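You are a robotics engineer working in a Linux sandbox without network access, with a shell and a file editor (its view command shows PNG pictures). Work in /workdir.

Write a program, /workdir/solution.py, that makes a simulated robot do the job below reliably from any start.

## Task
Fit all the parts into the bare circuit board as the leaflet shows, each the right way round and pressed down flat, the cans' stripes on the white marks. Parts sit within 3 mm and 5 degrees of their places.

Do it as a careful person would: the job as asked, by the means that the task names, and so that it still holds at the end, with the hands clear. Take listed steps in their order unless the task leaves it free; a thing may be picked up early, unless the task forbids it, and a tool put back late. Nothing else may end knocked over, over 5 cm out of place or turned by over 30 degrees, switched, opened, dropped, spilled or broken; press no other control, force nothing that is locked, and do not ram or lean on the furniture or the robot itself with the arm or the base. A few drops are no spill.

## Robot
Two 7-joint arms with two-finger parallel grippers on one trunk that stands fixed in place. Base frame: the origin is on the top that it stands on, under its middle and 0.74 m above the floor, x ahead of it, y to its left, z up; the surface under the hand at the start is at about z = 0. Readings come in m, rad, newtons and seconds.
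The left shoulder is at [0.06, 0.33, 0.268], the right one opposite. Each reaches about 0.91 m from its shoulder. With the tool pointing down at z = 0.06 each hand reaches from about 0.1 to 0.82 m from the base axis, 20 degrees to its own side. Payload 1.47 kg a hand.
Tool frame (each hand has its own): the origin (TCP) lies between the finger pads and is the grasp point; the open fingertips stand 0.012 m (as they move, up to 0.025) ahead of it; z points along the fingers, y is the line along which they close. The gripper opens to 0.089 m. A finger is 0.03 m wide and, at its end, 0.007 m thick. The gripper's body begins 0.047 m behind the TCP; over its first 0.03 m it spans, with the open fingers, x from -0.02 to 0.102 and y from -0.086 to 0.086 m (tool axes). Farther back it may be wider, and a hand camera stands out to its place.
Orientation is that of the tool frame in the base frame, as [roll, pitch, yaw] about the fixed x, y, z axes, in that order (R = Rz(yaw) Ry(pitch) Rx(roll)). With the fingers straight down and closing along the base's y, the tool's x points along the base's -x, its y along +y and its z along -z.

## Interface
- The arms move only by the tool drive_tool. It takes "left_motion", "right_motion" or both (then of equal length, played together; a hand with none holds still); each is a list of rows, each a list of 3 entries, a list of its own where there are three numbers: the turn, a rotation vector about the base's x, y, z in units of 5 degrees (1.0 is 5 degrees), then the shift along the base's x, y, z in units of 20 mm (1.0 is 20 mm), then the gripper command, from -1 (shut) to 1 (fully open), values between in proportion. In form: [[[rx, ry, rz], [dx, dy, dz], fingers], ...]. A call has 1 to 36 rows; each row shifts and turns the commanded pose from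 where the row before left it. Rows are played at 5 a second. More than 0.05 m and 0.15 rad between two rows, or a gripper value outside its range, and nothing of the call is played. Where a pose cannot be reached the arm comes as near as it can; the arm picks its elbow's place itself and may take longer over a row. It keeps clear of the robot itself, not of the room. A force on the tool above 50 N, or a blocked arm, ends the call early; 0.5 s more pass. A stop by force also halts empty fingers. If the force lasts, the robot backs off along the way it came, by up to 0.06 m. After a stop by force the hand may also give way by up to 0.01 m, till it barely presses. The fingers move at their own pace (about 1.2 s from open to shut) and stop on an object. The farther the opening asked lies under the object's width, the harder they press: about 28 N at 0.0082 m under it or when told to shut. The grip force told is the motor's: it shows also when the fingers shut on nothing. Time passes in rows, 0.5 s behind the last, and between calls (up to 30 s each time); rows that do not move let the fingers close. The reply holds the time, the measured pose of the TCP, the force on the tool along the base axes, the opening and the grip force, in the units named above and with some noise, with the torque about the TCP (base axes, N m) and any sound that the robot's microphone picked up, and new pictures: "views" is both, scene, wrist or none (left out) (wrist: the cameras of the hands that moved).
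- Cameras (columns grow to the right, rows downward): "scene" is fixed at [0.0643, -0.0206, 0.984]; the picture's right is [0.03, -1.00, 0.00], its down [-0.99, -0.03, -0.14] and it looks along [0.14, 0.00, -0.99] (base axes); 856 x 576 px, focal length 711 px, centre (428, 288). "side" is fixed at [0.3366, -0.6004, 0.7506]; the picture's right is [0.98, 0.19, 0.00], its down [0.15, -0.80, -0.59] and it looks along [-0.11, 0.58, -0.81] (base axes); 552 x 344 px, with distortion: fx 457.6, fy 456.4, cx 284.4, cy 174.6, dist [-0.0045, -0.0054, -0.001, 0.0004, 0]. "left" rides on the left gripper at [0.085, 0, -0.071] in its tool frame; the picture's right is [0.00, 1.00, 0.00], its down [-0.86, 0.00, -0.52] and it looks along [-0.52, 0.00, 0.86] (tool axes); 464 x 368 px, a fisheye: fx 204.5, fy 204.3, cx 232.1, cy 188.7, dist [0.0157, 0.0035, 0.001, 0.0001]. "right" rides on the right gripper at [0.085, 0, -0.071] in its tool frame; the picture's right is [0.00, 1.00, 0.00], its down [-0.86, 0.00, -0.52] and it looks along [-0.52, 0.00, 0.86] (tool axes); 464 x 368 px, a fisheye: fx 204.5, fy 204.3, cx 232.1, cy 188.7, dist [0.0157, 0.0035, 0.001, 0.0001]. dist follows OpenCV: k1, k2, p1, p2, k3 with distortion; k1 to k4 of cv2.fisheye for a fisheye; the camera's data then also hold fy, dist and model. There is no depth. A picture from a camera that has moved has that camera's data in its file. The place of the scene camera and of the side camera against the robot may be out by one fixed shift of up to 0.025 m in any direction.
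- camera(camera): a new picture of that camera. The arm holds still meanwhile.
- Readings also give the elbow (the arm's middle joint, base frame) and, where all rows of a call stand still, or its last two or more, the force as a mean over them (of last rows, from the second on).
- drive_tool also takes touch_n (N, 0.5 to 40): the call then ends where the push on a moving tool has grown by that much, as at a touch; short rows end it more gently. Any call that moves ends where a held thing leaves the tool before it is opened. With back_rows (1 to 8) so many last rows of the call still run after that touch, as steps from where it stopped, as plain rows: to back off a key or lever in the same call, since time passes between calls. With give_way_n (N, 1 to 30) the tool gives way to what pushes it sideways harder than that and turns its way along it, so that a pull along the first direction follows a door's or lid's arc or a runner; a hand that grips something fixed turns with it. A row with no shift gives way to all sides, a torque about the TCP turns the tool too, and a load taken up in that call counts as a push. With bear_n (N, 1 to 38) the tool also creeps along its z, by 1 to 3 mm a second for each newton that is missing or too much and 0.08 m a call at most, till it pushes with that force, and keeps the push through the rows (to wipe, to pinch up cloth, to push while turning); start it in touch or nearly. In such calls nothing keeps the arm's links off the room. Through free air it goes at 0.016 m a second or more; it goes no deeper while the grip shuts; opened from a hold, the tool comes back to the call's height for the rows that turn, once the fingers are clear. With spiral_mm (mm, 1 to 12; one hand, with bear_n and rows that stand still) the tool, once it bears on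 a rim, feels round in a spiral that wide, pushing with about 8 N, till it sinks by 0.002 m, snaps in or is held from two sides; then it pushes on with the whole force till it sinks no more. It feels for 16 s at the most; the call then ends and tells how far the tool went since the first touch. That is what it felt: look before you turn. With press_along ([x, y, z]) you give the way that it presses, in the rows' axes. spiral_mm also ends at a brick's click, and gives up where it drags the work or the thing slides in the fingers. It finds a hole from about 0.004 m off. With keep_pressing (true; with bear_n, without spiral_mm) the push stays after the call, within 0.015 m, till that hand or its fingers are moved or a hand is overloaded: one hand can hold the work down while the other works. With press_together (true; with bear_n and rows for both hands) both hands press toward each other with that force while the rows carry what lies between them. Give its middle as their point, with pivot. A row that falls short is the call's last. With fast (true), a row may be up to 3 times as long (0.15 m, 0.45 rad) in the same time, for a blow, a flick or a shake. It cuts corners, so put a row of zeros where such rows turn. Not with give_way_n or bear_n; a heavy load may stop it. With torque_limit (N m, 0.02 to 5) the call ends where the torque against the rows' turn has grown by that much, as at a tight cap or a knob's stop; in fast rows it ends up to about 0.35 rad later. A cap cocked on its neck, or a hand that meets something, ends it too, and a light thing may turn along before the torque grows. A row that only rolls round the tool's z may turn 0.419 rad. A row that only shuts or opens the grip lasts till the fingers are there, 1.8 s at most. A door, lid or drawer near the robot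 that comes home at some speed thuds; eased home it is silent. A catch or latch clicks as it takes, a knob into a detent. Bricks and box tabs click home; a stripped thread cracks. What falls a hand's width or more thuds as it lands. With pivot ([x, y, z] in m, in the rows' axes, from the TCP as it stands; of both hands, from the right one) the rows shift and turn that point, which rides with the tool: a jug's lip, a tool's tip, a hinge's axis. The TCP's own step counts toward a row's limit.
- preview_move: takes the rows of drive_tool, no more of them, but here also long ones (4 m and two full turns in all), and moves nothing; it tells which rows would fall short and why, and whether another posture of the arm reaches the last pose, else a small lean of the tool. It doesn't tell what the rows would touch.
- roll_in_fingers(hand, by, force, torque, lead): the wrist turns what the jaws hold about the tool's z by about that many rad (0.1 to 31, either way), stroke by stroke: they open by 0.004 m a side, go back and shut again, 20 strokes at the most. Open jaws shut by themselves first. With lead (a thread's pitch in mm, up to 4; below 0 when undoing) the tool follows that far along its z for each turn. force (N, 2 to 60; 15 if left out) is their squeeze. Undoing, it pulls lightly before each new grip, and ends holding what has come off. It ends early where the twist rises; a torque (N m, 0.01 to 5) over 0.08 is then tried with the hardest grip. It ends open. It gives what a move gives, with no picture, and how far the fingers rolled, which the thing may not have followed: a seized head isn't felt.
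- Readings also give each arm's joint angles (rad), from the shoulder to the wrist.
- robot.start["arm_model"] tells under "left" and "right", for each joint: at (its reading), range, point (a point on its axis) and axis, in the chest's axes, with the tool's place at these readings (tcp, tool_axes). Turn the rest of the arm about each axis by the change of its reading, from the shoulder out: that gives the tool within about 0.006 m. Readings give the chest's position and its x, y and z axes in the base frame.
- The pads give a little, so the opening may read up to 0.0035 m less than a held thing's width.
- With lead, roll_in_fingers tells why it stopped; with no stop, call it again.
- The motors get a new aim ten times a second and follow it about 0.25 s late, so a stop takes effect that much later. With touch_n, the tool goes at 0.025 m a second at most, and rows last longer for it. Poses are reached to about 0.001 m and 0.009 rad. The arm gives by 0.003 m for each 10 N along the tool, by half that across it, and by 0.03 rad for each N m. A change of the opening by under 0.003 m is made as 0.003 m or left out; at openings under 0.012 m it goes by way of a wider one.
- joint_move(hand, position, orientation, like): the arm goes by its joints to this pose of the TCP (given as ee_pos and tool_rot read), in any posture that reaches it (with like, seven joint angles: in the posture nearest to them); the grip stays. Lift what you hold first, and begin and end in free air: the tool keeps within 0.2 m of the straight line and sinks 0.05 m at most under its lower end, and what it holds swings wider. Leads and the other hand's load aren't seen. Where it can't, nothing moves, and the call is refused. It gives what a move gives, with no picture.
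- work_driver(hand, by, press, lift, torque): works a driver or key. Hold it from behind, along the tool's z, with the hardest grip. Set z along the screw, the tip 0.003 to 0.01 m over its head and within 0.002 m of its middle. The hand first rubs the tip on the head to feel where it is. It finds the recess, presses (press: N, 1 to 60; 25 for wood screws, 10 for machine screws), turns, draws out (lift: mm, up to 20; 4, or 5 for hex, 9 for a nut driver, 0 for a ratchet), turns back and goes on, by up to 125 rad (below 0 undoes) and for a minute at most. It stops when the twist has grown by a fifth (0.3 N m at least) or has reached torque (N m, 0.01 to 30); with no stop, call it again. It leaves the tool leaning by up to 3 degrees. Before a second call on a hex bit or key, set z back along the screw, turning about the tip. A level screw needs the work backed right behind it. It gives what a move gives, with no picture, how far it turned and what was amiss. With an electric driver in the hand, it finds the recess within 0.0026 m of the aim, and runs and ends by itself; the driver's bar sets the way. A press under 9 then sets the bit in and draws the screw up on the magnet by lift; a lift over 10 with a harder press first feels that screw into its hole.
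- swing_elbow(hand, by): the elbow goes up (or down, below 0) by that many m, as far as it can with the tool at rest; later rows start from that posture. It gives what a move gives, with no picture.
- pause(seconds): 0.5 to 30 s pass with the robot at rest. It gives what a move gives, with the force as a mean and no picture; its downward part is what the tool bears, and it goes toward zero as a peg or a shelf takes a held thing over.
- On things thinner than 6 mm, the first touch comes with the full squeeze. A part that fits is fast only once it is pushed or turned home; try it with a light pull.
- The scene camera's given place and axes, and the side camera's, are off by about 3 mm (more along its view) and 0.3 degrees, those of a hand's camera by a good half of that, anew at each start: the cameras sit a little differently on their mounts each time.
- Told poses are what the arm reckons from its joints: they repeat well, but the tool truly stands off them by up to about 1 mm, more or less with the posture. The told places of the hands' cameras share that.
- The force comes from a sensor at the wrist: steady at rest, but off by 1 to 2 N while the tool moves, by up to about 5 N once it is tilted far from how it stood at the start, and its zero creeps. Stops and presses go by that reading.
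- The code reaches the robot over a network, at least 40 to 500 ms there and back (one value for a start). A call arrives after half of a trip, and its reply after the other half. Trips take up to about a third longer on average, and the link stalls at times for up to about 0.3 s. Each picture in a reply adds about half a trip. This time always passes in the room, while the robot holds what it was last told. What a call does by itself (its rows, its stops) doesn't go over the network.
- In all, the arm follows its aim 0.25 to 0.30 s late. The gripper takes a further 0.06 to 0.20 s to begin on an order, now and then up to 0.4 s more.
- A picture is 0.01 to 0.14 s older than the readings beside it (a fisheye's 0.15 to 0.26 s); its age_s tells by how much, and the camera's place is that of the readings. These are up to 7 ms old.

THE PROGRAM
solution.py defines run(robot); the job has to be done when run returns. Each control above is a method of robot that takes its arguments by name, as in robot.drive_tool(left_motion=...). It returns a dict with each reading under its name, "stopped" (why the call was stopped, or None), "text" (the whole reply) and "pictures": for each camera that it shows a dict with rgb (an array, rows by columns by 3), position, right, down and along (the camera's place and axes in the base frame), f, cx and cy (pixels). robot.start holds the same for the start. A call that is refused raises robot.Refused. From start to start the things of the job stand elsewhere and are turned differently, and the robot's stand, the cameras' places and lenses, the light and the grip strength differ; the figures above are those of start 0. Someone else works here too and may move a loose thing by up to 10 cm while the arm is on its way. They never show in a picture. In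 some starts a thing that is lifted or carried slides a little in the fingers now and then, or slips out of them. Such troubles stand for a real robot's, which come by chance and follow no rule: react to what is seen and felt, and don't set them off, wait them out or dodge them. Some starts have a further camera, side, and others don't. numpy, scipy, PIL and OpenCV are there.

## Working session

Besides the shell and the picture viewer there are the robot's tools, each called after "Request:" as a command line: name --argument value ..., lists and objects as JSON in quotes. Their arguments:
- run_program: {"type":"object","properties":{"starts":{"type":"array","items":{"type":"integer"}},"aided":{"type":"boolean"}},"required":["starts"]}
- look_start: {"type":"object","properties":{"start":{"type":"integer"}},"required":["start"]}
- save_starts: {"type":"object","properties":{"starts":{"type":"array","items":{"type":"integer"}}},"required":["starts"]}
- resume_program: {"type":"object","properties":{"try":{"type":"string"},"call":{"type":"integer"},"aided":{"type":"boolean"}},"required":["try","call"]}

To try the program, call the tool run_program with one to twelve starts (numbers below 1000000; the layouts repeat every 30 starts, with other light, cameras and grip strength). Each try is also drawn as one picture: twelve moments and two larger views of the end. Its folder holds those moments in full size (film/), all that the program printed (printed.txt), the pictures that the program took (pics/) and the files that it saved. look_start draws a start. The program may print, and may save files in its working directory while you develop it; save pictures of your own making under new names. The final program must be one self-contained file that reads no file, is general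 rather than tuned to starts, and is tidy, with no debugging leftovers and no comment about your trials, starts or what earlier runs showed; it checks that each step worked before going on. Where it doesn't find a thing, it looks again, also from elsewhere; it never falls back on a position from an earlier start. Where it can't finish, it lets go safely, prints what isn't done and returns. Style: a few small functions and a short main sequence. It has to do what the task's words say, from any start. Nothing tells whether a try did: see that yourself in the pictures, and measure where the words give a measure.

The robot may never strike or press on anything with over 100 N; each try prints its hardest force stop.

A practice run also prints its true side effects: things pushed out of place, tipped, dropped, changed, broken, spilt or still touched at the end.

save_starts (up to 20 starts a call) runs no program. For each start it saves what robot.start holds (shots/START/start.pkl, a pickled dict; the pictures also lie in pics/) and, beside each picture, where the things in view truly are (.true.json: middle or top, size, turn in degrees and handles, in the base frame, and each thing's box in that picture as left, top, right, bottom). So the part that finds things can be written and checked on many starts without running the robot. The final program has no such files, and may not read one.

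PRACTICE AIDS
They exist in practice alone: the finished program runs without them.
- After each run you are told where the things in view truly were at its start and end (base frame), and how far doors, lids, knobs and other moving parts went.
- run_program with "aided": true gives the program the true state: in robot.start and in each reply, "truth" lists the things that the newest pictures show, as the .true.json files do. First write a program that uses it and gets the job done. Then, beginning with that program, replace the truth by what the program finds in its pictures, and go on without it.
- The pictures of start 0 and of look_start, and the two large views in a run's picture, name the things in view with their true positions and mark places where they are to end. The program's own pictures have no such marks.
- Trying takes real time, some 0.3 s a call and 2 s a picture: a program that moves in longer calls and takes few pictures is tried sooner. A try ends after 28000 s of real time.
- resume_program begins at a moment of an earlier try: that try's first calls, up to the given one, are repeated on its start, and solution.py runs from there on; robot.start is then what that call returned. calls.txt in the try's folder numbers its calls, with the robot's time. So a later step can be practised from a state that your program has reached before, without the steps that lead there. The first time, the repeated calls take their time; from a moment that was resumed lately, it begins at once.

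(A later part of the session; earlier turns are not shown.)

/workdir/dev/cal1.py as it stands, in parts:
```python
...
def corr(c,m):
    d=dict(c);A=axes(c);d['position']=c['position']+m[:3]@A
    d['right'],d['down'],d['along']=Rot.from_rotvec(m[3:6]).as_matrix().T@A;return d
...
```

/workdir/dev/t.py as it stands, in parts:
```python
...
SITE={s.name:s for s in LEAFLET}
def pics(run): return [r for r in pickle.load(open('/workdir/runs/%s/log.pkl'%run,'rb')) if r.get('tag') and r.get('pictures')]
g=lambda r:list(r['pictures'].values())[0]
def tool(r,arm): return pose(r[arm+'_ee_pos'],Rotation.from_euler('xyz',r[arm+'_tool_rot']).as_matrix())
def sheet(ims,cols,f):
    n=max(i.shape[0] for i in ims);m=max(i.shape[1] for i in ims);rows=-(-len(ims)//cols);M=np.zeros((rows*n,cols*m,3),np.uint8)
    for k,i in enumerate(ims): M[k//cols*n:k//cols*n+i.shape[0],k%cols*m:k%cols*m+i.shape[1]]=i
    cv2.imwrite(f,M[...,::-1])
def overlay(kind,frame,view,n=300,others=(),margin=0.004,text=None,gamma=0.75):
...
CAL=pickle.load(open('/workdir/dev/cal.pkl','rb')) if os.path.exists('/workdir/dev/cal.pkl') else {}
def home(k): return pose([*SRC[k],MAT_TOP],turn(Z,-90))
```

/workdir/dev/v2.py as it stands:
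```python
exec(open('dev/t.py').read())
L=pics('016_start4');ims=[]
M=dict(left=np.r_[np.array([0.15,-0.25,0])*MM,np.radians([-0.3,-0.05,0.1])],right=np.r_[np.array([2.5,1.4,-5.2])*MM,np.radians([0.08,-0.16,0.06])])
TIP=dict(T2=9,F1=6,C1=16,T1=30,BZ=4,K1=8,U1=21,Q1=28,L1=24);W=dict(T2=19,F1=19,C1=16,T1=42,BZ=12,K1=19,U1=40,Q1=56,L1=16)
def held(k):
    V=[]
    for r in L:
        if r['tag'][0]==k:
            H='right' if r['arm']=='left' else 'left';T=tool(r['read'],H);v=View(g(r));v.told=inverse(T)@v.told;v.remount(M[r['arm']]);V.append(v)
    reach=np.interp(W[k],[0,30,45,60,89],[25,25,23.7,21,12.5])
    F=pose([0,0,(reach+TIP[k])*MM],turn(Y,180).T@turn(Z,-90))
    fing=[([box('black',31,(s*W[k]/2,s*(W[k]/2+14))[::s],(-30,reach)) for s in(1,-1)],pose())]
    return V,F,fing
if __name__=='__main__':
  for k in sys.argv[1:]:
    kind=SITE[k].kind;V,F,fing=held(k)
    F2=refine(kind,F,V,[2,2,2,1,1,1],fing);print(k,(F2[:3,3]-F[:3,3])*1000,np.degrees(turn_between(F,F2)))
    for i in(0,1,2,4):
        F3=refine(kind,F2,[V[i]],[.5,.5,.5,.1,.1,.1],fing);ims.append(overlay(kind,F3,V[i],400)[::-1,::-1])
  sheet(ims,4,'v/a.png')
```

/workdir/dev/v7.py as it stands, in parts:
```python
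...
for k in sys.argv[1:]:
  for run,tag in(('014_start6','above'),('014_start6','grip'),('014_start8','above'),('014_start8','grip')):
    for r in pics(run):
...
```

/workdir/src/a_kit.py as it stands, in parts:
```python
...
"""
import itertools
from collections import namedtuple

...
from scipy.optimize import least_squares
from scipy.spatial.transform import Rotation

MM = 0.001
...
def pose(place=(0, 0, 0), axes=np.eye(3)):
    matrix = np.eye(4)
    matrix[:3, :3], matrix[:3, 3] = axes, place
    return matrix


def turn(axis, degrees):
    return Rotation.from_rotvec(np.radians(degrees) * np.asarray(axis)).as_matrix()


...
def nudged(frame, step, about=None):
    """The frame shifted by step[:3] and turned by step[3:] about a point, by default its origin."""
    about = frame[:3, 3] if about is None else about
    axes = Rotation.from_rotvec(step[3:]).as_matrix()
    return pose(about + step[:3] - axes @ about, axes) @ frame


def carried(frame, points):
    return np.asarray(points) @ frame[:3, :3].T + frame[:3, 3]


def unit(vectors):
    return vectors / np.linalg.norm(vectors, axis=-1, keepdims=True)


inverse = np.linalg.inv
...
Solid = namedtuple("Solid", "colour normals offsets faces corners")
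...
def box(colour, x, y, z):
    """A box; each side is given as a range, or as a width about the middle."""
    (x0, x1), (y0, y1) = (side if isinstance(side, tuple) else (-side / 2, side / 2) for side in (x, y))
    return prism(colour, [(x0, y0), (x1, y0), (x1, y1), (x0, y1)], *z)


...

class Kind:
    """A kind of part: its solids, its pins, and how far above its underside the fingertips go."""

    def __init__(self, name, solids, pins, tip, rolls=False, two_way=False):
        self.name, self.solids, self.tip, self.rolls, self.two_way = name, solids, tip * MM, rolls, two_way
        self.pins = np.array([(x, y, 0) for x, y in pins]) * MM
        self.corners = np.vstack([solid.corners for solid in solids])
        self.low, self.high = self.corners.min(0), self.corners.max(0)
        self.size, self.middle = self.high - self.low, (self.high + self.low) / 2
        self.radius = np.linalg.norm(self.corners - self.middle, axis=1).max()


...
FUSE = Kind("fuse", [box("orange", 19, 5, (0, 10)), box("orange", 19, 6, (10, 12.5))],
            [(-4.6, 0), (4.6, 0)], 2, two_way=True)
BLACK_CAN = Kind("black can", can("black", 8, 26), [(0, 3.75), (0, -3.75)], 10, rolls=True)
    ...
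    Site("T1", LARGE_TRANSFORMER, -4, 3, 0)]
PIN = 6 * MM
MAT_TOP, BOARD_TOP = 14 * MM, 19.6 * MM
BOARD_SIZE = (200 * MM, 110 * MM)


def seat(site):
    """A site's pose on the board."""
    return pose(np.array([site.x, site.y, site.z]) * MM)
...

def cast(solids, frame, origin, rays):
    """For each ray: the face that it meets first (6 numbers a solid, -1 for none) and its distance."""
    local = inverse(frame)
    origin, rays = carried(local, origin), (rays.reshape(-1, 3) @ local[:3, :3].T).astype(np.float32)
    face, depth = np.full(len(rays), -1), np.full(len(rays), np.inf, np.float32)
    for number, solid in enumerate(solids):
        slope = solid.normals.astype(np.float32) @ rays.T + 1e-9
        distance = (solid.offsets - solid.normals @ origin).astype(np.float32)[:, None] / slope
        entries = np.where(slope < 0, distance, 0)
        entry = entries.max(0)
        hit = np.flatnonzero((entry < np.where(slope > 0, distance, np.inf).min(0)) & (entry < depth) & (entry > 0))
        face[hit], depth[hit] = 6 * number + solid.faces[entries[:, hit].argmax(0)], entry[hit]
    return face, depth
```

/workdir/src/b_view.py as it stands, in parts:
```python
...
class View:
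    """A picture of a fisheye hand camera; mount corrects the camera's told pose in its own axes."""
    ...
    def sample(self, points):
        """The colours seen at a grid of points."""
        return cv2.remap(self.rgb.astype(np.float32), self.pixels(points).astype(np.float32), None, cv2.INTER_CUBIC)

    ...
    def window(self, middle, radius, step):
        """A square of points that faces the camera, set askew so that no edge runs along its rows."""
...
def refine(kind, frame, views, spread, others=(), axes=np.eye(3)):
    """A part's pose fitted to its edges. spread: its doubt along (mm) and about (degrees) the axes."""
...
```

View /workdir/v/a.png

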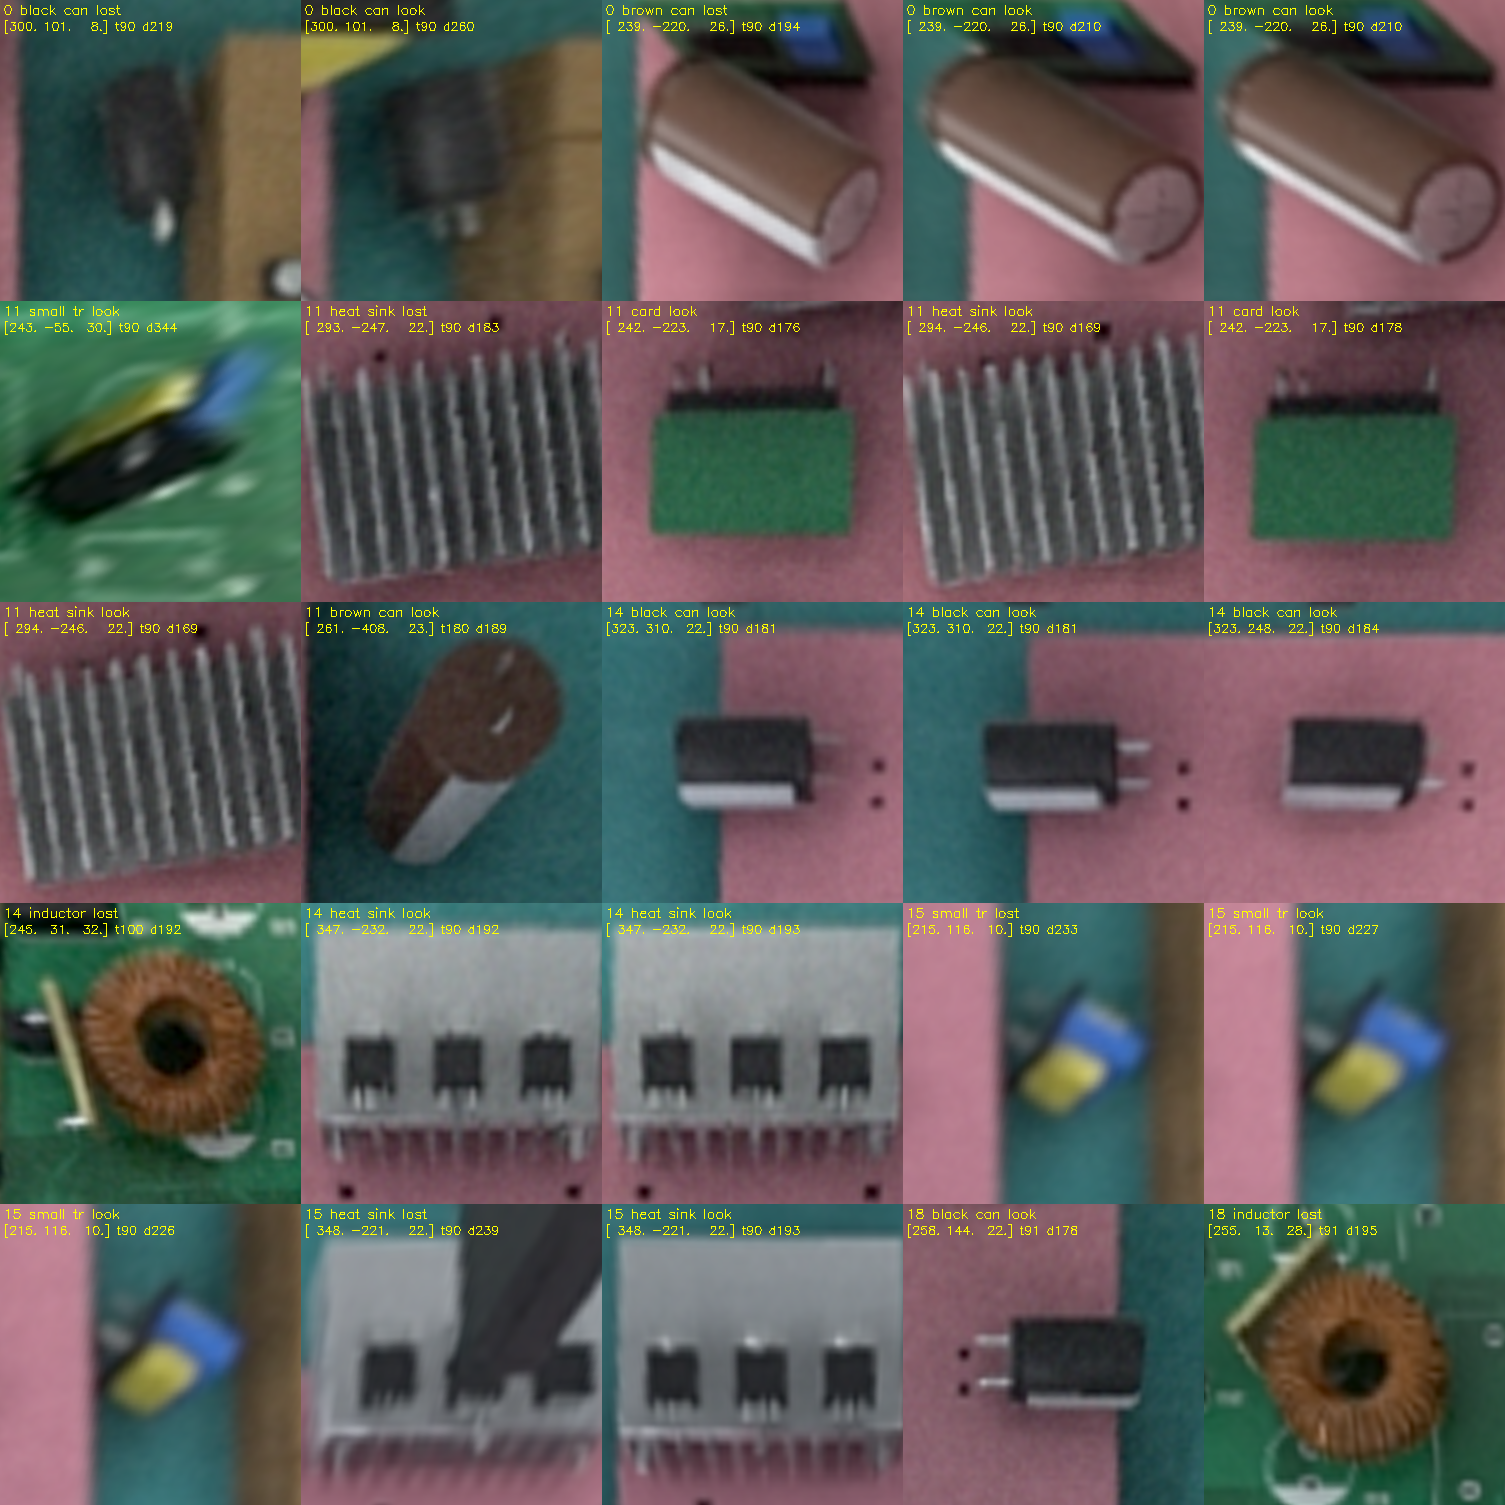

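```bash
cd /workdir
cat > dev/v10.py <<'E'
exec(open('dev/t.py').read())
S={}
for st in range(4,10):
    run='014_start%d'%st
    for r in pics(run):
        k,tag=r['tag']
        if tag not in('above','grip') or k not in SITE: continue
        v=View(g(r),CAL[run,r['arm']][1]);kind=SITE[k].kind
        F=refine(kind,home(k),[v],[1,1,.1,.1,.1,.5]) if tag=='above' else home(k)
        P,_=v.window(carried(F,kind.middle),kind.radius+.003,.0005);f=cast(kind.solids,F,v.place,unit(P-v.place))[0].reshape(P.shape[:2]);c=v.sample(P)
        names=np.array([s.colour for s in kind.solids]+['none'])[np.where(f<0,-1,f//6)]
        for n in set(names.ravel())-{'none'}:
            m=cv2.erode((names==n).astype(np.uint8),np.ones((4,4)))>0
            if m.sum()>5: S.setdefault((n,kind.name,tag),[]).append(c[m])
for key in sorted(S):
    c=np.log(np.clip(np.vstack(S[key]),0,255)+12);f=np.c_[c[:,0]-c[:,1],c[:,2]-c[:,1],c.mean(1)]
    q=np.percentile(f,[10,50,90],axis=0);print('%-45s'%(key,),np.median(np.vstack(S[key]),0).round(),'r-g',q[:,0],'b-g',q[:,1],'l',q[:,2])
for n,c in dict(board=(30,90,60),wood=(118,93,60),table=(50,115,116),mat=(175,110,128)).items():
    c=np.log(np.array(c)+12.);print(n,c[0]-c[1],c[2]-c[1],c.mean())
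E
python3 dev/v10.py
```

```text
(np.str_('black'), 'black can', 'above')      [52. 37. 42.] r-g [0.12 0.27 0.4 ] b-g [0.04 0.11 0.16] l [3.62 4.02 4.46]
(np.str_('black'), 'black can', 'grip')       [18. 13. 15.] r-g [-0.04  0.12  0.37] b-g [-0.    0.08  0.17] l [2.66 3.31 3.94]
(np.str_('black'), 'buzzer', 'above')         [29. 28. 31.] r-g [-0.07  0.02  0.31] b-g [0.01 0.08 0.14] l [3.61 3.71 4.01]
(np.str_('black'), 'buzzer', 'grip')          [13. 12. 13.] r-g [-0.07  0.06  0.31] b-g [-0.02  0.06  0.14] l [2.89 3.19 3.68]
(np.str_('black'), 'control card', 'above')   [32. 27. 27.] r-g [-0.01  0.13  0.24] b-g [-0.09  0.02  0.11] l [3.3 3.7 4. ]
(np.str_('black'), 'control card', 'grip')    [21. 15. 17.] r-g [0.01 0.21 0.31] b-g [-0.06  0.08  0.16] l [3.01 3.39 3.58]
(np.str_('black'), 'heat sink', 'above')      [48. 32. 37.] r-g [0.15 0.29 0.42] b-g [0.04 0.1  0.16] l [3.34 3.93 4.49]
(np.str_('black'), 'heat sink', 'grip')       [22. 15. 18.] r-g [0.14 0.27 0.38] b-g [0.04 0.11 0.18] l [3.16 3.4  3.85]
(np.str_('black'), 'large transformer', 'above') [25. 24. 24.] r-g [-0.05 -0.    0.19] b-g [-0.15  0.    0.09] l [3.32 3.6  3.83]
(np.str_('black'), 'large transformer', 'grip') [21. 19. 16.] r-g [-0.04  0.04  0.36] b-g [-0.27 -0.1   0.09] l [3.17 3.41 3.71]
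(np.str_('black'), 'small transformer', 'above') [35. 19. 22.] r-g [0.29 0.37 0.53] b-g [-0.23  0.09  0.17] l [3.13 3.6  4.07]
(np.str_('black'), 'small transformer', 'grip') [9. 5. 5.] r-g [0.   0.16 0.4 ] b-g [-0.33  0.03  0.14] l [2.61 2.88 3.44]
(np.str_('blue'), 'control card', 'above')    [ 37.  53. 111.] r-g [-0.75 -0.33 -0.01] b-g [0.5  0.6  0.67] l [4.04 4.24 4.55]
(np.str_('blue'), 'control card', 'grip')     [26. 36. 74.] r-g [-0.58 -0.29 -0.15] b-g [0.44 0.6  0.68] l [3.63 3.98 4.22]
(np.str_('blue'), 'relay', 'above')           [ 34.  71. 136.] r-g [-0.71 -0.55 -0.07] b-g [0.44 0.62 0.69] l [4.26 4.44 4.67]
(np.str_('blue'), 'relay', 'grip')            [25. 35. 64.] r-g [-0.34 -0.23 -0.11] b-g [0.3  0.5  0.65] l [3.68 3.93 4.14]
(np.str_('blue'), 'small transformer', 'above') [ 34.  68. 137.] r-g [-0.72 -0.61 -0.23] b-g [0.41 0.63 0.7 ] l [4.27 4.39 4.55]
(np.str_('blue'), 'small transformer', 'grip') [25. 31. 46.] r-g [-0.26 -0.16  0.08] b-g [0.12 0.35 0.45] l [3.24 3.81 4.21]
(np.str_('brown'), 'brown can', 'above')      [69. 43. 44.] r-g [-0.01  0.31  0.45] b-g [-0.13  0.    0.09] l [3.84 4.14 4.89]
(np.str_('brown'), 'brown can', 'grip')       [30. 18. 19.] r-g [0.09 0.37 0.45] b-g [-0.05  0.02  0.11] l [3.04 3.53 3.97]
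(np.str_('copper'), 'inductor', 'above')      [87. 51. 29.] r-g [0.36 0.44 0.59] b-g [-0.66 -0.44 -0.3 ] l [3.75 4.15 4.45]
(np.str_('copper'), 'inductor', 'grip')       [44. 25. 13.] r-g [0.3  0.43 0.6 ] b-g [-0.58 -0.38 -0.19] l [3.02 3.61 4.15]
(np.str_('green'), 'control card', 'above')   [44. 67. 53.] r-g [-0.56 -0.31 -0.13] b-g [-0.28 -0.2  -0.08] l [4.04 4.19 4.3 ]
(np.str_('green'), 'control card', 'grip')    [24. 41. 31.] r-g [-0.56 -0.39 -0.19] b-g [-0.3  -0.24 -0.13] l [3.48 3.78 3.98]
(np.str_('green'), 'terminal', 'above')       [ 54. 100.  66.] r-g [-0.85 -0.54  0.03] b-g [-0.45 -0.35 -0.14] l [4.18 4.41 4.59]
(np.str_('green'), 'terminal', 'grip')        [22. 28. 20.] r-g [-0.32 -0.2  -0.04] b-g [-0.31 -0.21 -0.08] l [3.34 3.56 3.9 ]
(np.str_('metal'), 'black can', 'above')      [130. 134. 142.] r-g [-0.08 -0.03  0.06] b-g [-0.01  0.03  0.09] l [4.84 4.99 5.21]
(np.str_('metal'), 'black can', 'grip')       [70. 72. 74.] r-g [-0.06 -0.01  0.06] b-g [-0.02  0.05  0.11] l [4.11 4.43 4.74]
(np.str_('metal'), 'brown can', 'above')      [109. 111. 120.] r-g [-0.08 -0.04  0.1 ] b-g [-0.01  0.03  0.09] l [4.61 4.82 4.93]
(np.str_('metal'), 'brown can', 'grip')       [88. 90. 94.] r-g [-0.06 -0.01  0.04] b-g [-0.01  0.04  0.1 ] l [4.33 4.63 4.93]
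(np.str_('metal'), 'heat sink', 'above')      [109.  94. 101.] r-g [-0.02  0.13  0.21] b-g [0.01 0.06 0.11] l [4.41 4.72 5.01]
(np.str_('metal'), 'heat sink', 'grip')       [85. 73. 79.] r-g [0.03 0.14 0.2 ] b-g [0.02 0.06 0.12] l [4.18 4.51 4.79]
(np.str_('metal'), 'large transformer', 'above') [191. 191. 182.] r-g [-0.03  0.01  0.02] b-g [-0.11 -0.03  0.04] l [4.93 5.3  5.54]
(np.str_('metal'), 'large transformer', 'grip') [88. 89. 87.] r-g [-0.05 -0.02  0.01] b-g [-0.09 -0.02  0.05] l [4.32 4.6  4.85]
(np.str_('metal'), 'terminal', 'above')       [ 89. 103. 100.] r-g [-0.2  -0.12 -0.07] b-g [-0.09 -0.03  0.03] l [4.46 4.68 4.88]
(np.str_('metal'), 'terminal', 'grip')        [72. 77. 77.] r-g [-0.16 -0.06 -0.01] b-g [-0.05  0.    0.04] l [4.07 4.47 4.86]
(np.str_('orange'), 'fuse', 'above')          [166.  83.  37.] r-g [0.57 0.62 0.67] b-g [-0.93 -0.7  -0.18] l [4.36 4.55 4.72]
(np.str_('orange'), 'fuse', 'grip')           [63. 32. 18.] r-g [0.35 0.59 0.68] b-g [-0.56 -0.34 -0.11] l [3.54 3.85 4.2 ]
(np.str_('red'), 'film capacitor', 'above')   [116.  39.  44.] r-g [0.68 0.97 1.05] b-g [0.04 0.08 0.15] l [4.   4.27 4.48]
(np.str_('red'), 'film capacitor', 'grip')    [53. 22. 24.] r-g [0.5  0.78 1.01] b-g [0.02 0.09 0.17] l [3.34 3.76 4.46]
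(np.str_('tan'), 'inductor', 'grip')          [59. 54. 34.] r-g [0.02 0.07 0.18] b-g [-0.42 -0.35 -0.24] l [3.92 4.1  4.25]
(np.str_('yellow'), 'large transformer', 'above') [170. 159.  62.] r-g [0.01 0.05 0.17] b-g [-1.06 -0.92 -0.5 ] l [4.52 4.89 5.12]
(np.str_('yellow'), 'large transformer', 'grip') [96. 91. 33.] r-g [0.01 0.08 0.15] b-g [-0.98 -0.86 -0.6 ] l [3.76 4.39 4.65]
(np.str_('yellow'), 'small transformer', 'above') [132. 129.  58.] r-g [-0.02  0.03  0.09] b-g [-0.85 -0.71 -0.39] l [4.53 4.73 4.86]
(np.str_('yellow'), 'small transformer', 'grip') [69. 65. 26.] r-g [-0.02  0.04  0.11] b-g [-0.8  -0.68 -0.35] l [3.75 4.12 4.38]
board -0.8873031950009023 -0.34830669426821537 4.2131028501945655
wood 0.21357410029805912 -0.37729423114146776 4.599386973209721
table -0.7170527014134995 0.007843177461025697 4.607783911807766
mat 0.4270875721213301 0.1376213778760471 4.992257361399049
```

```bash
cd /workdir && python3 - <<'E'
s=open('src/a_kit.py').read()
a=s.index('class Kind:');b=s.index('RELAY = ')
s=s[:a]+'''def hull(corners):
    planes = np.unique(ConvexHull(corners).equations.round(6), axis=0)
    return Solid(None, planes[:, :3], -planes[:, 3], np.zeros(len(planes), int), corners)


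def cast(solids, frame, origin, rays):
    """For each ray: the face that it meets first (6 numbers a solid, -1 for none) and its distance."""
    local = inverse(frame)
    origin, rays = carried(local, origin), (rays.reshape(-1, 3) @ local[:3, :3].T).astype(np.float32)
    face, depth = np.full(len(rays), -1), np.full(len(rays), np.inf, np.float32)
    for number, solid in enumerate(solids):
        slope = solid.normals.astype(np.float32) @ rays.T + 1e-9
        distance = (solid.offsets - solid.normals @ origin).astype(np.float32)[:, None] / slope
        entries = np.where(slope < 0, distance, 0)
        entry = entries.max(0)
        hit = np.flatnonzero((entry < np.where(slope > 0, distance, np.inf).min(0)) & (entry < depth) & (entry > 0))
        face[hit], depth[hit] = 6 * number + solid.faces[entries[:, hit].argmax(0)], entry[hit]
    return face, depth


def facing_grid(middle, ahead, radius, step):
    """A square of points across a line of sight, set askew so that no edge runs along its rows."""
    across = turn(ahead, 27) @ unit(np.cross(ahead, np.eye(3)[np.abs(ahead).argmin()]))
    axes = np.array([across, np.cross(ahead, across)])
    ticks = np.arange(-radius, radius + step, step)
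    return middle + np.dstack(np.meshgrid(ticks, ticks)) @ axes, axes


class Kind:
    """A kind of part: its body, its pins, and how far above its underside the fingertips go."""

    def __init__(self, name, body, pins, tip, pin_width=1.0, rolls=False, two_way=False):
        self.name, self.body, self.tip, self.rolls, self.two_way = name, body, tip * MM, rolls, two_way
        self.pins = np.array([(x, y, 0) for x, y in pins]) * MM
        self.whole = body + [box("metal", (x - pin_width / 2, x + pin_width / 2), (y - 0.5, y + 0.5), (-PIN / MM, 0))
                             for x, y in pins]
        self.hull = hull(np.vstack([solid.corners for solid in body]))
        self.low, self.high = self.hull.corners.min(0), self.hull.corners.max(0)
        self.size, self.middle = self.high - self.low, (self.high + self.low) / 2
        self.radius = np.linalg.norm(self.hull.corners - self.middle, axis=1).max()

    @functools.cached_property
    def looks(self):
        """For each of the SIGHTS: evenly spread points of the body that show, their materials, and each one's area."""
        step = self.radius / 11
        materials = np.array([list(MATERIALS).index(solid.material) for solid in self.body] + [-1])
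        points, shown = [], []
        for sight in SIGHTS:
            eye = self.middle + 0.15 * sight
            rays = unit(facing_grid(self.middle, -sight, self.radius, step)[0].reshape(-1, 3) - eye)
            face, depth = cast(self.body, pose(), eye, rays)
            order = np.argsort(depth)
            points.append(eye + rays[order] * np.minimum(depth[order], 0.15 + self.radius)[:, None])
            shown.append(materials[face[order] // 6])
        count = (np.array(shown) >= 0).sum(1).max()
        return np.array(points, np.float32)[:, :count], np.array(shown)[:, :count], (step / MM) ** 2


'''+s[b:]
s=s[:s.rindex('def cast(')].rstrip()+'\n'
s=s.replace('colour','material').replace('import itertools\n','import functools\nimport itertools\n').replace('from scipy.spatial.transform','from scipy.spatial import ConvexHull\nfrom scipy.spatial.transform')
s=s.replace('PIN = 6 * MM\n','')
s=s.replace('''Solid = namedtuple("Solid", "material normals offsets faces corners")
''','''Solid = namedtuple("Solid", "material normals offsets faces corners")
MATERIALS = dict(black=(36, 36, 39), metal=(175, 177, 182), blue=(32, 80, 155), yellow=(185, 175, 62),
                 green=(45, 115, 72), red=(150, 42, 48), orange=(175, 92, 33), brown=(88, 64, 58),
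                 copper=(122, 72, 37), tan=(140, 128, 80))
SIGHTS = np.array([turn(Z, 137.5 * n) @ turn(Y, np.degrees(np.arccos(z))) @ Z
                   for n, z in enumerate(np.linspace(-0.995, 0.995, 200))])
PIN = 6 * MM
''')
s=s.replace("[(-4.6, 0), (4.6, 0)], 2, two_way=True)","[(-4.6, 0), (4.6, 0)], 2, pin_width=5, two_way=True)")
open('src/a_kit.py','w').write(s)
E
cat > src/b_view.py <<'E'


# ---------------------------------------------------------------- pictures

def blur(image, sigma):
    return cv2.GaussianBlur(image.astype(np.float32), (0, 0), sigma)


def colour_bins(rgb):
    return (np.log1p(np.clip(rgb, 0, 255) / 12) * 15.4).astype(int) @ [48 * 48, 48, 1]


def colour_density(bins):
    counts = np.bincount(bins.ravel(), minlength=48 ** 3).reshape(48, 48, 48)
    return gaussian_filter(counts / bins.size, 1.0).ravel().astype(np.float32)


LIGHTS = np.array([shade * np.array([1 + 0.35 * pink, 1, 1 + 0.1 * pink])
                   for shade in np.geomspace(0.25, 1.35, 24) for pink in (-0.1, 0, 0.1, 0.5, 1)])
MATERIAL_DENSITIES = np.array([colour_density(colour_bins(LIGHTS * rgb)) for rgb in MATERIALS.values()])


class View:
    """A picture of a fisheye hand camera; mount corrects the camera's told pose in its own axes."""

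    def __init__(self, picture, mount):
        self.rgb, self.dist = picture["rgb"].astype(np.float32), np.r_[1, picture["dist"]][::-1]
        self.focus, self.centre = np.array([picture["f"], picture["fy"]]), np.array([picture["cx"], picture["cy"]])
        axes = Rotation.from_matrix(np.column_stack([picture["right"], picture["down"], picture["along"]]))
        self.told = pose(picture["position"], axes.as_matrix())
        self.remount(mount)
        self.open = np.zeros(self.rgb.shape[:2], np.uint8)
        cv2.circle(self.open[1:-1], self.centre.astype(int), int(0.47 * self.rgb.shape[1]), 1, -1)

    def remount(self, mount):
        frame = self.told @ nudged(pose(), mount)
        self.place, self.axes = frame[:3, 3], frame[:3, :3]
        return self

    def pixels(self, points):
        local = (points - self.place) @ self.axes
        aside = np.hypot(local[..., :1], local[..., 1:2]) + 1e-12
        angle = np.arctan2(aside, local[..., 2:])
        return self.centre + self.focus * local[..., :2] * angle * np.polyval(self.dist, angle ** 2) / aside

    def cells(self, points):
        columns, rows = np.moveaxis(self.pixels(points).round().astype(int), -1, 0)
        return rows.clip(0, self.open.shape[0] - 1), columns.clip(0, self.open.shape[1] - 1)

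    def sample(self, points):
        """The colours seen at a grid of points."""
        return cv2.remap(self.rgb, self.pixels(points).astype(np.float32), None, cv2.INTER_CUBIC)

    def covers(self, points):
        return self.open[self.cells(points)] > 0

    def without(self, things):
        """This view with known things, each a convex solid and its pose, masked out."""
        view = copy.copy(self)
        view.open = self.open.copy()
        for solid, frame in things:
            outline = cv2.convexHull(self.pixels(carried(frame, solid.corners)).round().astype(np.int32))
            cv2.fillConvexPoly(view.open, outline, 0)
        return view

    def weigh(self):
        """Per material and pixel: how much likelier the colour is on it than anywhere. The last layer is empty."""
        bins = colour_bins(blur(self.rgb, 0.5))
        ratio = MATERIAL_DENSITIES / (colour_density(bins[self.open > 0]) + 1e-5)
        self.evidence = np.vstack([np.log(np.minimum(0.15 + ratio, 7)), np.zeros_like(ratio[:1])])[:, bins]
        return self


def agreement(kind, frames, views):
    """For each pose of a part: how well the views show its materials there, in about square millimetres."""
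    points, materials, area = kind.looks
    axes, places = frames[:, :3, :3], frames[:, :3, 3]
    total = 0
    for view in views:
        eyes = np.einsum("nji,nj->ni", axes, view.place - places) - kind.middle
        sight = (eyes @ SIGHTS.T).argmax(1)
        rows, columns = view.cells(points[sight] @ axes.transpose(0, 2, 1) + places[:, None])
        total += (view.evidence[materials[sight], rows, columns] * view.open[rows, columns]).sum(1)
    return total * area / len(views)


def drawing(solids, frame, view, points):
    """The picture at a grid of points, the same with each face of a part evenly shaded, the faces, and their depths."""
    seen, shown = view.sample(points), view.covers(points)
    face, depth = (layer.reshape(shown.shape) for layer in cast(solids, frame, view.place, unit(points - view.place)))
    drawn = np.zeros_like(seen)
    for number in np.unique(face):
        mask = (face == number) & shown
        shade = blur(seen * mask[..., None], 4) / (blur(mask, 4)[..., None] + 1e-6)
        drawn += blur(face == number, 1.5)[..., None] * shade
    return seen, drawn, face, depth


def edge_equations(kind, frame, view):
    """Normal equations for the step of a part's pose that lays its drawn edges on the picture's."""
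    step, middle = 0.35 * MM, carried(frame, kind.middle)
    ahead = unit(middle - view.place)
    points, axes = facing_grid(middle, ahead, kind.radius + 3 * MM, step)
    seen, drawn, face, depth = drawing(kind.body, frame, view, points)
    depth = cv2.erode(np.minimum(depth, 9), np.ones((5, 5)))
    edges = blur(cv2.Laplacian(face.astype(np.float32), -1) != 0, 1) > 0.05
    use = edges & (depth < 9) & (blur(view.covers(points), 1.5) > 0.98)
    slope = np.stack(np.gradient(drawn, step, axis=(1, 0)), -1)[use] @ axes
    ray, error = unit(points[use] - view.place)[:, None], (drawn - seen)[use]
    slope -= (slope * ray).sum(-1, keepdims=True) / (ray @ ahead)[..., None] * ahead
    arm = view.place + ray * depth[use][:, None, None] - middle
    weight = 1 / np.sqrt(150 + (error ** 2).mean(-1, keepdims=True)) / 5
    rows = (np.concatenate([slope, np.cross(arm, slope)], -1) * weight[..., None]).reshape(-1, 6)
    return rows.T @ rows, rows.T @ (error * weight).ravel()


def in_units(spread):
    """A pose's doubt, given along (mm) and about (degrees) the base axes, in metres and radians."""
    return np.array(spread) * np.repeat([MM, np.radians(1)], 3)


def refine(kind, frame, views, spread):
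    """A part's pose fitted to its edges in the views."""
    prior, total = np.diag(in_units(spread) ** -2), np.zeros(6)
    for _ in range(14):
        matrices, sides = zip(*(edge_equations(kind, frame, view) for view in views))
        step = 1.3 * np.linalg.solve(sum(matrices) + prior, sum(sides) - prior @ total)
        frame, total = nudged(frame, step, carried(frame, kind.middle)), total + step
        if np.linalg.norm(step[:3]) + np.linalg.norm(step[3:]) * kind.radius < 0.03 * MM:
            break
    return frame


def climb(kind, frames, views, spread, keep):
    """The most agreeing of some poses, each bettered by ever smaller random steps; best first, with their scores."""
    random = np.random.default_rng(0)
    frames = frames[np.argsort(-agreement(kind, frames, views))[:keep]]
    for scale in np.geomspace(1, 0.15, 10):
        steps = scale * in_units(spread) * random.normal(size=(len(frames), 24, 6))
        steps[:, 0] = 0
        axes = Rotation.from_rotvec(steps[..., 3:].reshape(-1, 3)).as_matrix().reshape(-1, 24, 3, 3)
        trials = np.repeat(frames[:, None], 24, 1)
        trials[..., :3, :3] = axes @ trials[..., :3, :3]
        trials[..., :3, 3] += steps[..., :3] + (frames[:, None] - trials)[..., :3, :3] @ kind.middle
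        scores = agreement(kind, trials.reshape(-1, 4, 4), views).reshape(-1, 24)
        frames = trials[np.arange(len(frames)), scores.argmax(1)]
    order = np.argsort(-scores.max(1))
    return frames[order], scores.max(1)[order]
E
sed -i 's/^import functools/import copy\nimport functools/' src/a_kit.py
python3 - <<'E'
s=open('/workdir/dev/t.py').read()
s=s.replace('kind.solids','kind.whole')
open('/workdir/dev/t.py','w').write(s)
E
cat > dev/v11.py <<'E'
exec(open('dev/t.py').read())
ims=[]
for run in('014_start6','014_start9'):
  for r in pics(run):
    if r['tag'] in(('survey','left'),('survey','right')):
        v=View(g(r),CAL[run,r['arm']][1]);v.open[205:]=0;v.weigh()
        ims.append(v.rgb[:205,80:330].astype(np.uint8))
        for i,n in enumerate(MATERIALS):
            if n=='tan':continue
            im=np.repeat(np.clip((v.evidence[i]+2)*64,0,255).astype(np.uint8)[:205,80:330,None],3,2).copy();cv2.putText(im,n,(3,14),0,0.5,(255,255,0),1);ims.append(im)
sheet(ims[:30],5,'v/a.png')
E
python3 dev/v11.py
```

```text
(no output)
```

View /workdir/v/a.png

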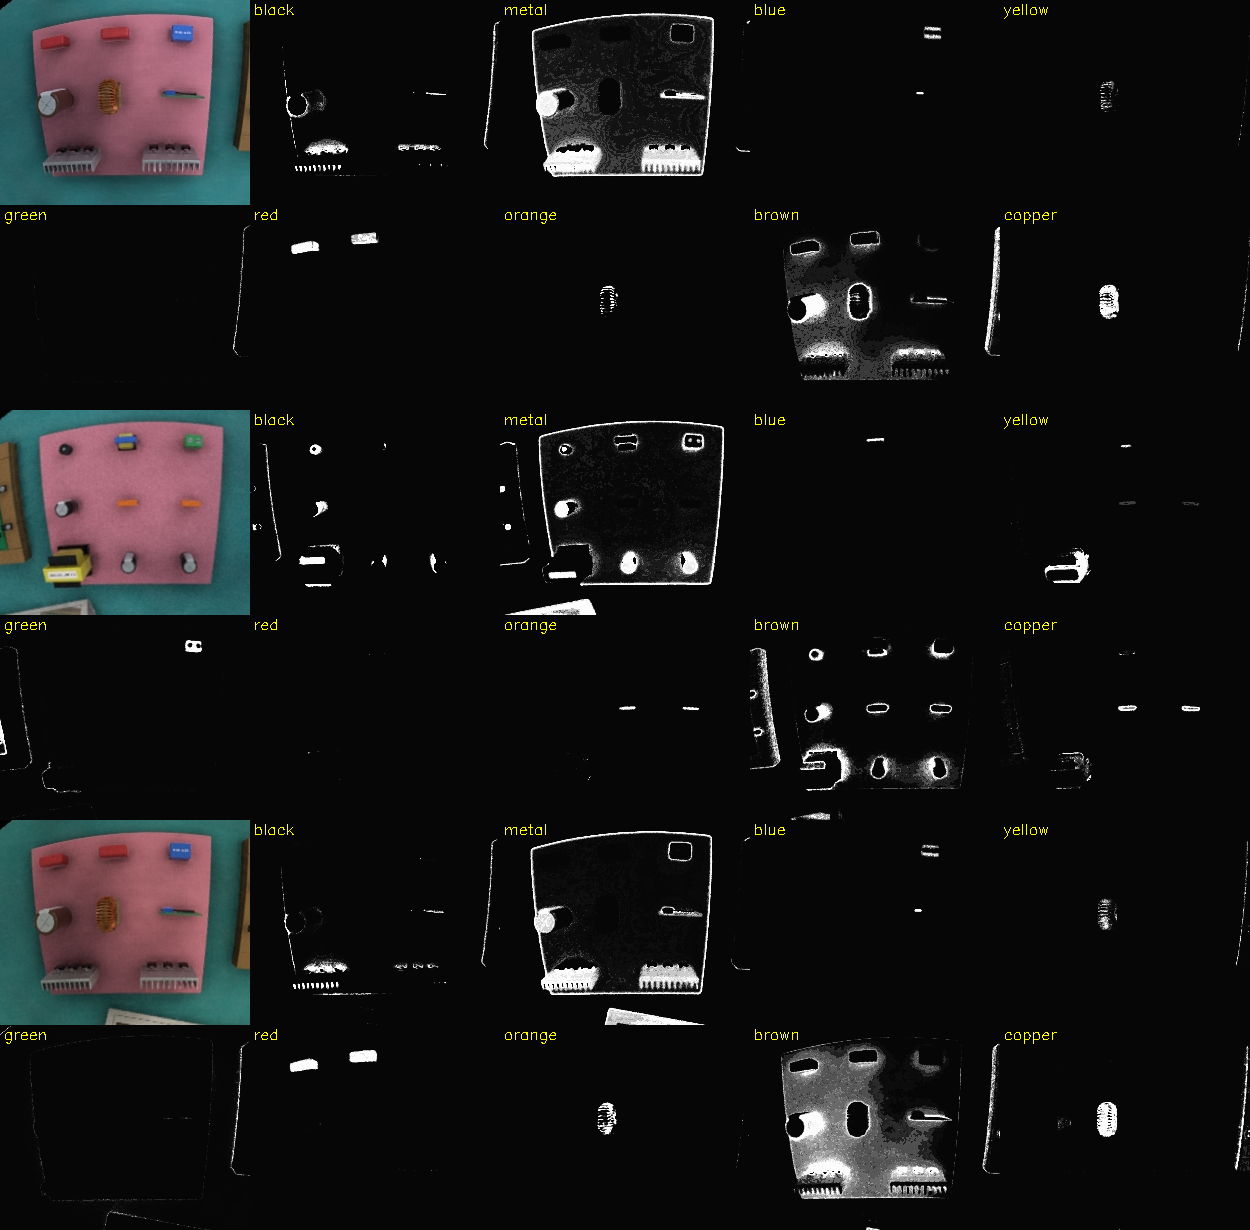

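```bash
cd /workdir && python3 - <<'E'
s=open('src/b_view.py').read()
s=s.replace("ratio = MATERIAL_DENSITIES / (colour_density(bins[self.open > 0]) + 1e-5)","ratio = (MATERIAL_DENSITIES + 1.5e-4) / (colour_density(bins[self.open > 0]) + 2e-4)")
open('src/b_view.py','w').write(s)
E
cat > src/e_hand.py <<'E'


# ---------------------------------------------------------------- the hands

DOWN = turn(Y, 180)
WIDEST = 89 * MM


def fingertip(opening):
    """How far the fingertips stand ahead of the tool's origin."""
    return np.interp(opening / MM, [30, 45, 60, 89], [25, 23.7, 21, 12.5]) * MM


def fingers(opening):
    """Each finger's tip, shank and linkage, in the tool's frame."""
    tip, half = fingertip(opening) / MM, opening / MM / 2
    return [box(None, width, (side * half, side * (half + thick))[::side], (tip - back, tip - front))
            for side in (1, -1) for width, thick, front, back in ((30, 7, 0, 7), (30, 13, 6.5, 30), (34, 30, 30, 65))]
E
cat > dev/v12.py <<'E'
exec(open('dev/v2.py').read().split("if __name__")[0])
print([r['tag'] for r in L if r['tag'][0] in(None,'open')])
ims=[]
for r in L:
    if r['tag'][0] in(None,'open'):
        H='right' if r['arm']=='left' else 'left';T=tool(r['read'],H);v=View(g(r),M[r['arm']]);w=max(r['read'][H+'_opening'],0)
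        K=Kind('f',fingers(w),[(0,0)],0);K.whole=K.body
        ims.append(overlay(K,T,v,500,gamma=0.5,text='%s %.0f'%(r['tag'],w*1000)))
sheet(ims[:9],3,'v/a.png')
E
sed -i "s/v=View(g(r));v.told/v=View(g(r),np.zeros(6));v.told/" dev/v2.py; python3 dev/v12.py
```

```text
[(None, 0), (None, -90), ('open', 0), ('open', 0.016), ('open', 0.056)]
```

View /workdir/v/a.png

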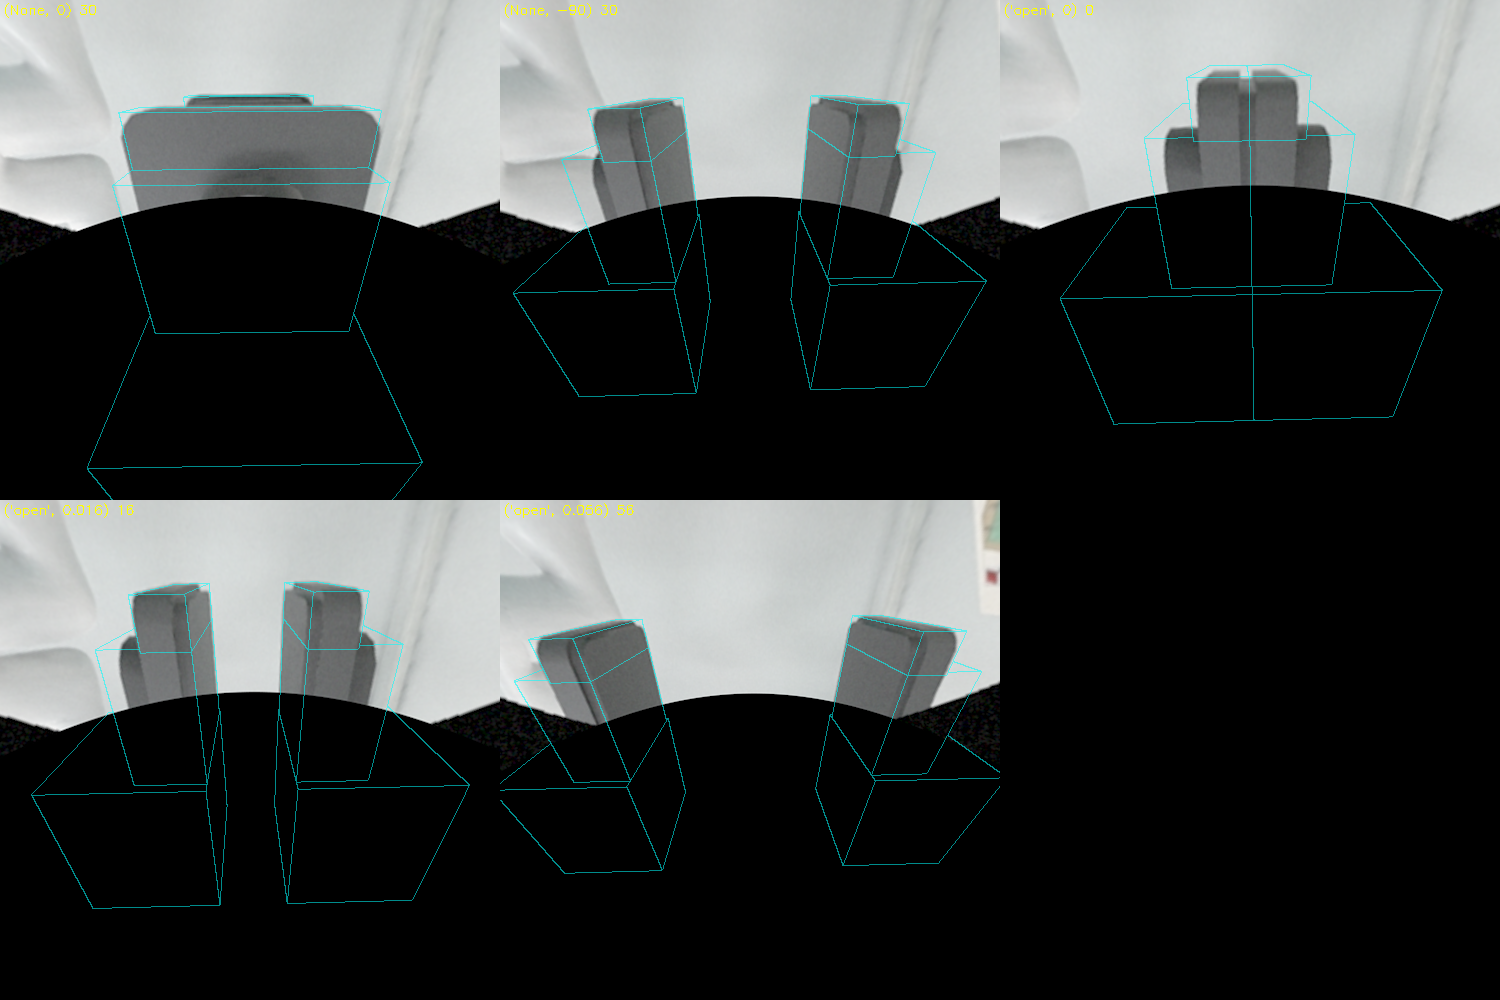

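```bash
cd /workdir && python3 - <<'E'
s=open('src/e_hand.py').read()
s=s.replace("((30, 7, 0, 7), (30, 13, 6.5, 30), (34, 30, 30, 65))]","((30, 7, 0, 38), (19, 13, 6.5, 38), (26, 26, 33, 65))]")
open('src/e_hand.py','w').write(s)
s=open('src/a_kit.py').read()
s=s.replace("BOARD_SIZE = (200 * MM, 110 * MM)\n",'''BOARD_SIZE = (200 * MM, 110 * MM)
HOLDER = ([box(None, 242, 146, (-20, 0))]
          + [box(None, (x - 8, x + 8), (y - 4, y + 4), (0, 4)) for x in (-104, 104) for y in (-22, 22)]
          + [box(None, (-96, -72), (y - 4, y + 4), (0, 8)) for y in (8, 34)])
''')
open('src/a_kit.py','w').write(s)
E
cat >> dev/t.py <<'E'
def wire(view,things,scale=2,gamma=0.7):
    im=np.ascontiguousarray(cv2.resize((255*(view.rgb/255)**gamma).astype(np.uint8),None,fx=scale,fy=scale,interpolation=cv2.INTER_CUBIC))
    for s,F in things:
        C=s.corners;on=np.abs(C@s.normals.T-s.offsets)<2e-5
        for i in range(len(C)):
            for j in range(i):
                if (on[i]&on[j]).sum()>=2:
                    p=view.pixels(carried(F,np.linspace(C[i],C[j],12)));cv2.polylines(im,[((p+.5)*scale*16-8).astype(np.int32)],False,(255,255,0),1,cv2.LINE_AA,4)
    return im
E
cat > dev/v13.py <<'E'
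exec(open('dev/t.py').read())
ims=[]
for r in pics('014_start8'):
    if r['tag'] in(('K1','over'),('Q1','grip')):
        v=View(g(r),CAL['014_start8',r['arm']][1]);T=tool(r['read'],r['arm'])
        ims.append(wire(v,[(s,T) for s in fingers(r['read'][r['arm']+'_opening'])],3,0.5)[480:,300:1100])
for r in pics('017_start9'):
    if r['tag'] in(('still',2),('still',8),('still',12),('still',4)) and r['arm']=='left':
        b,m=CAL['017_start9','left'];v=View(g(r),m);ims.append(wire(v,[(s,b) for s in HOLDER],2)[:620,60:860])
sheet(ims,2,'v/a.png')
E
python3 dev/v13.py
```

```text
(no output)
```

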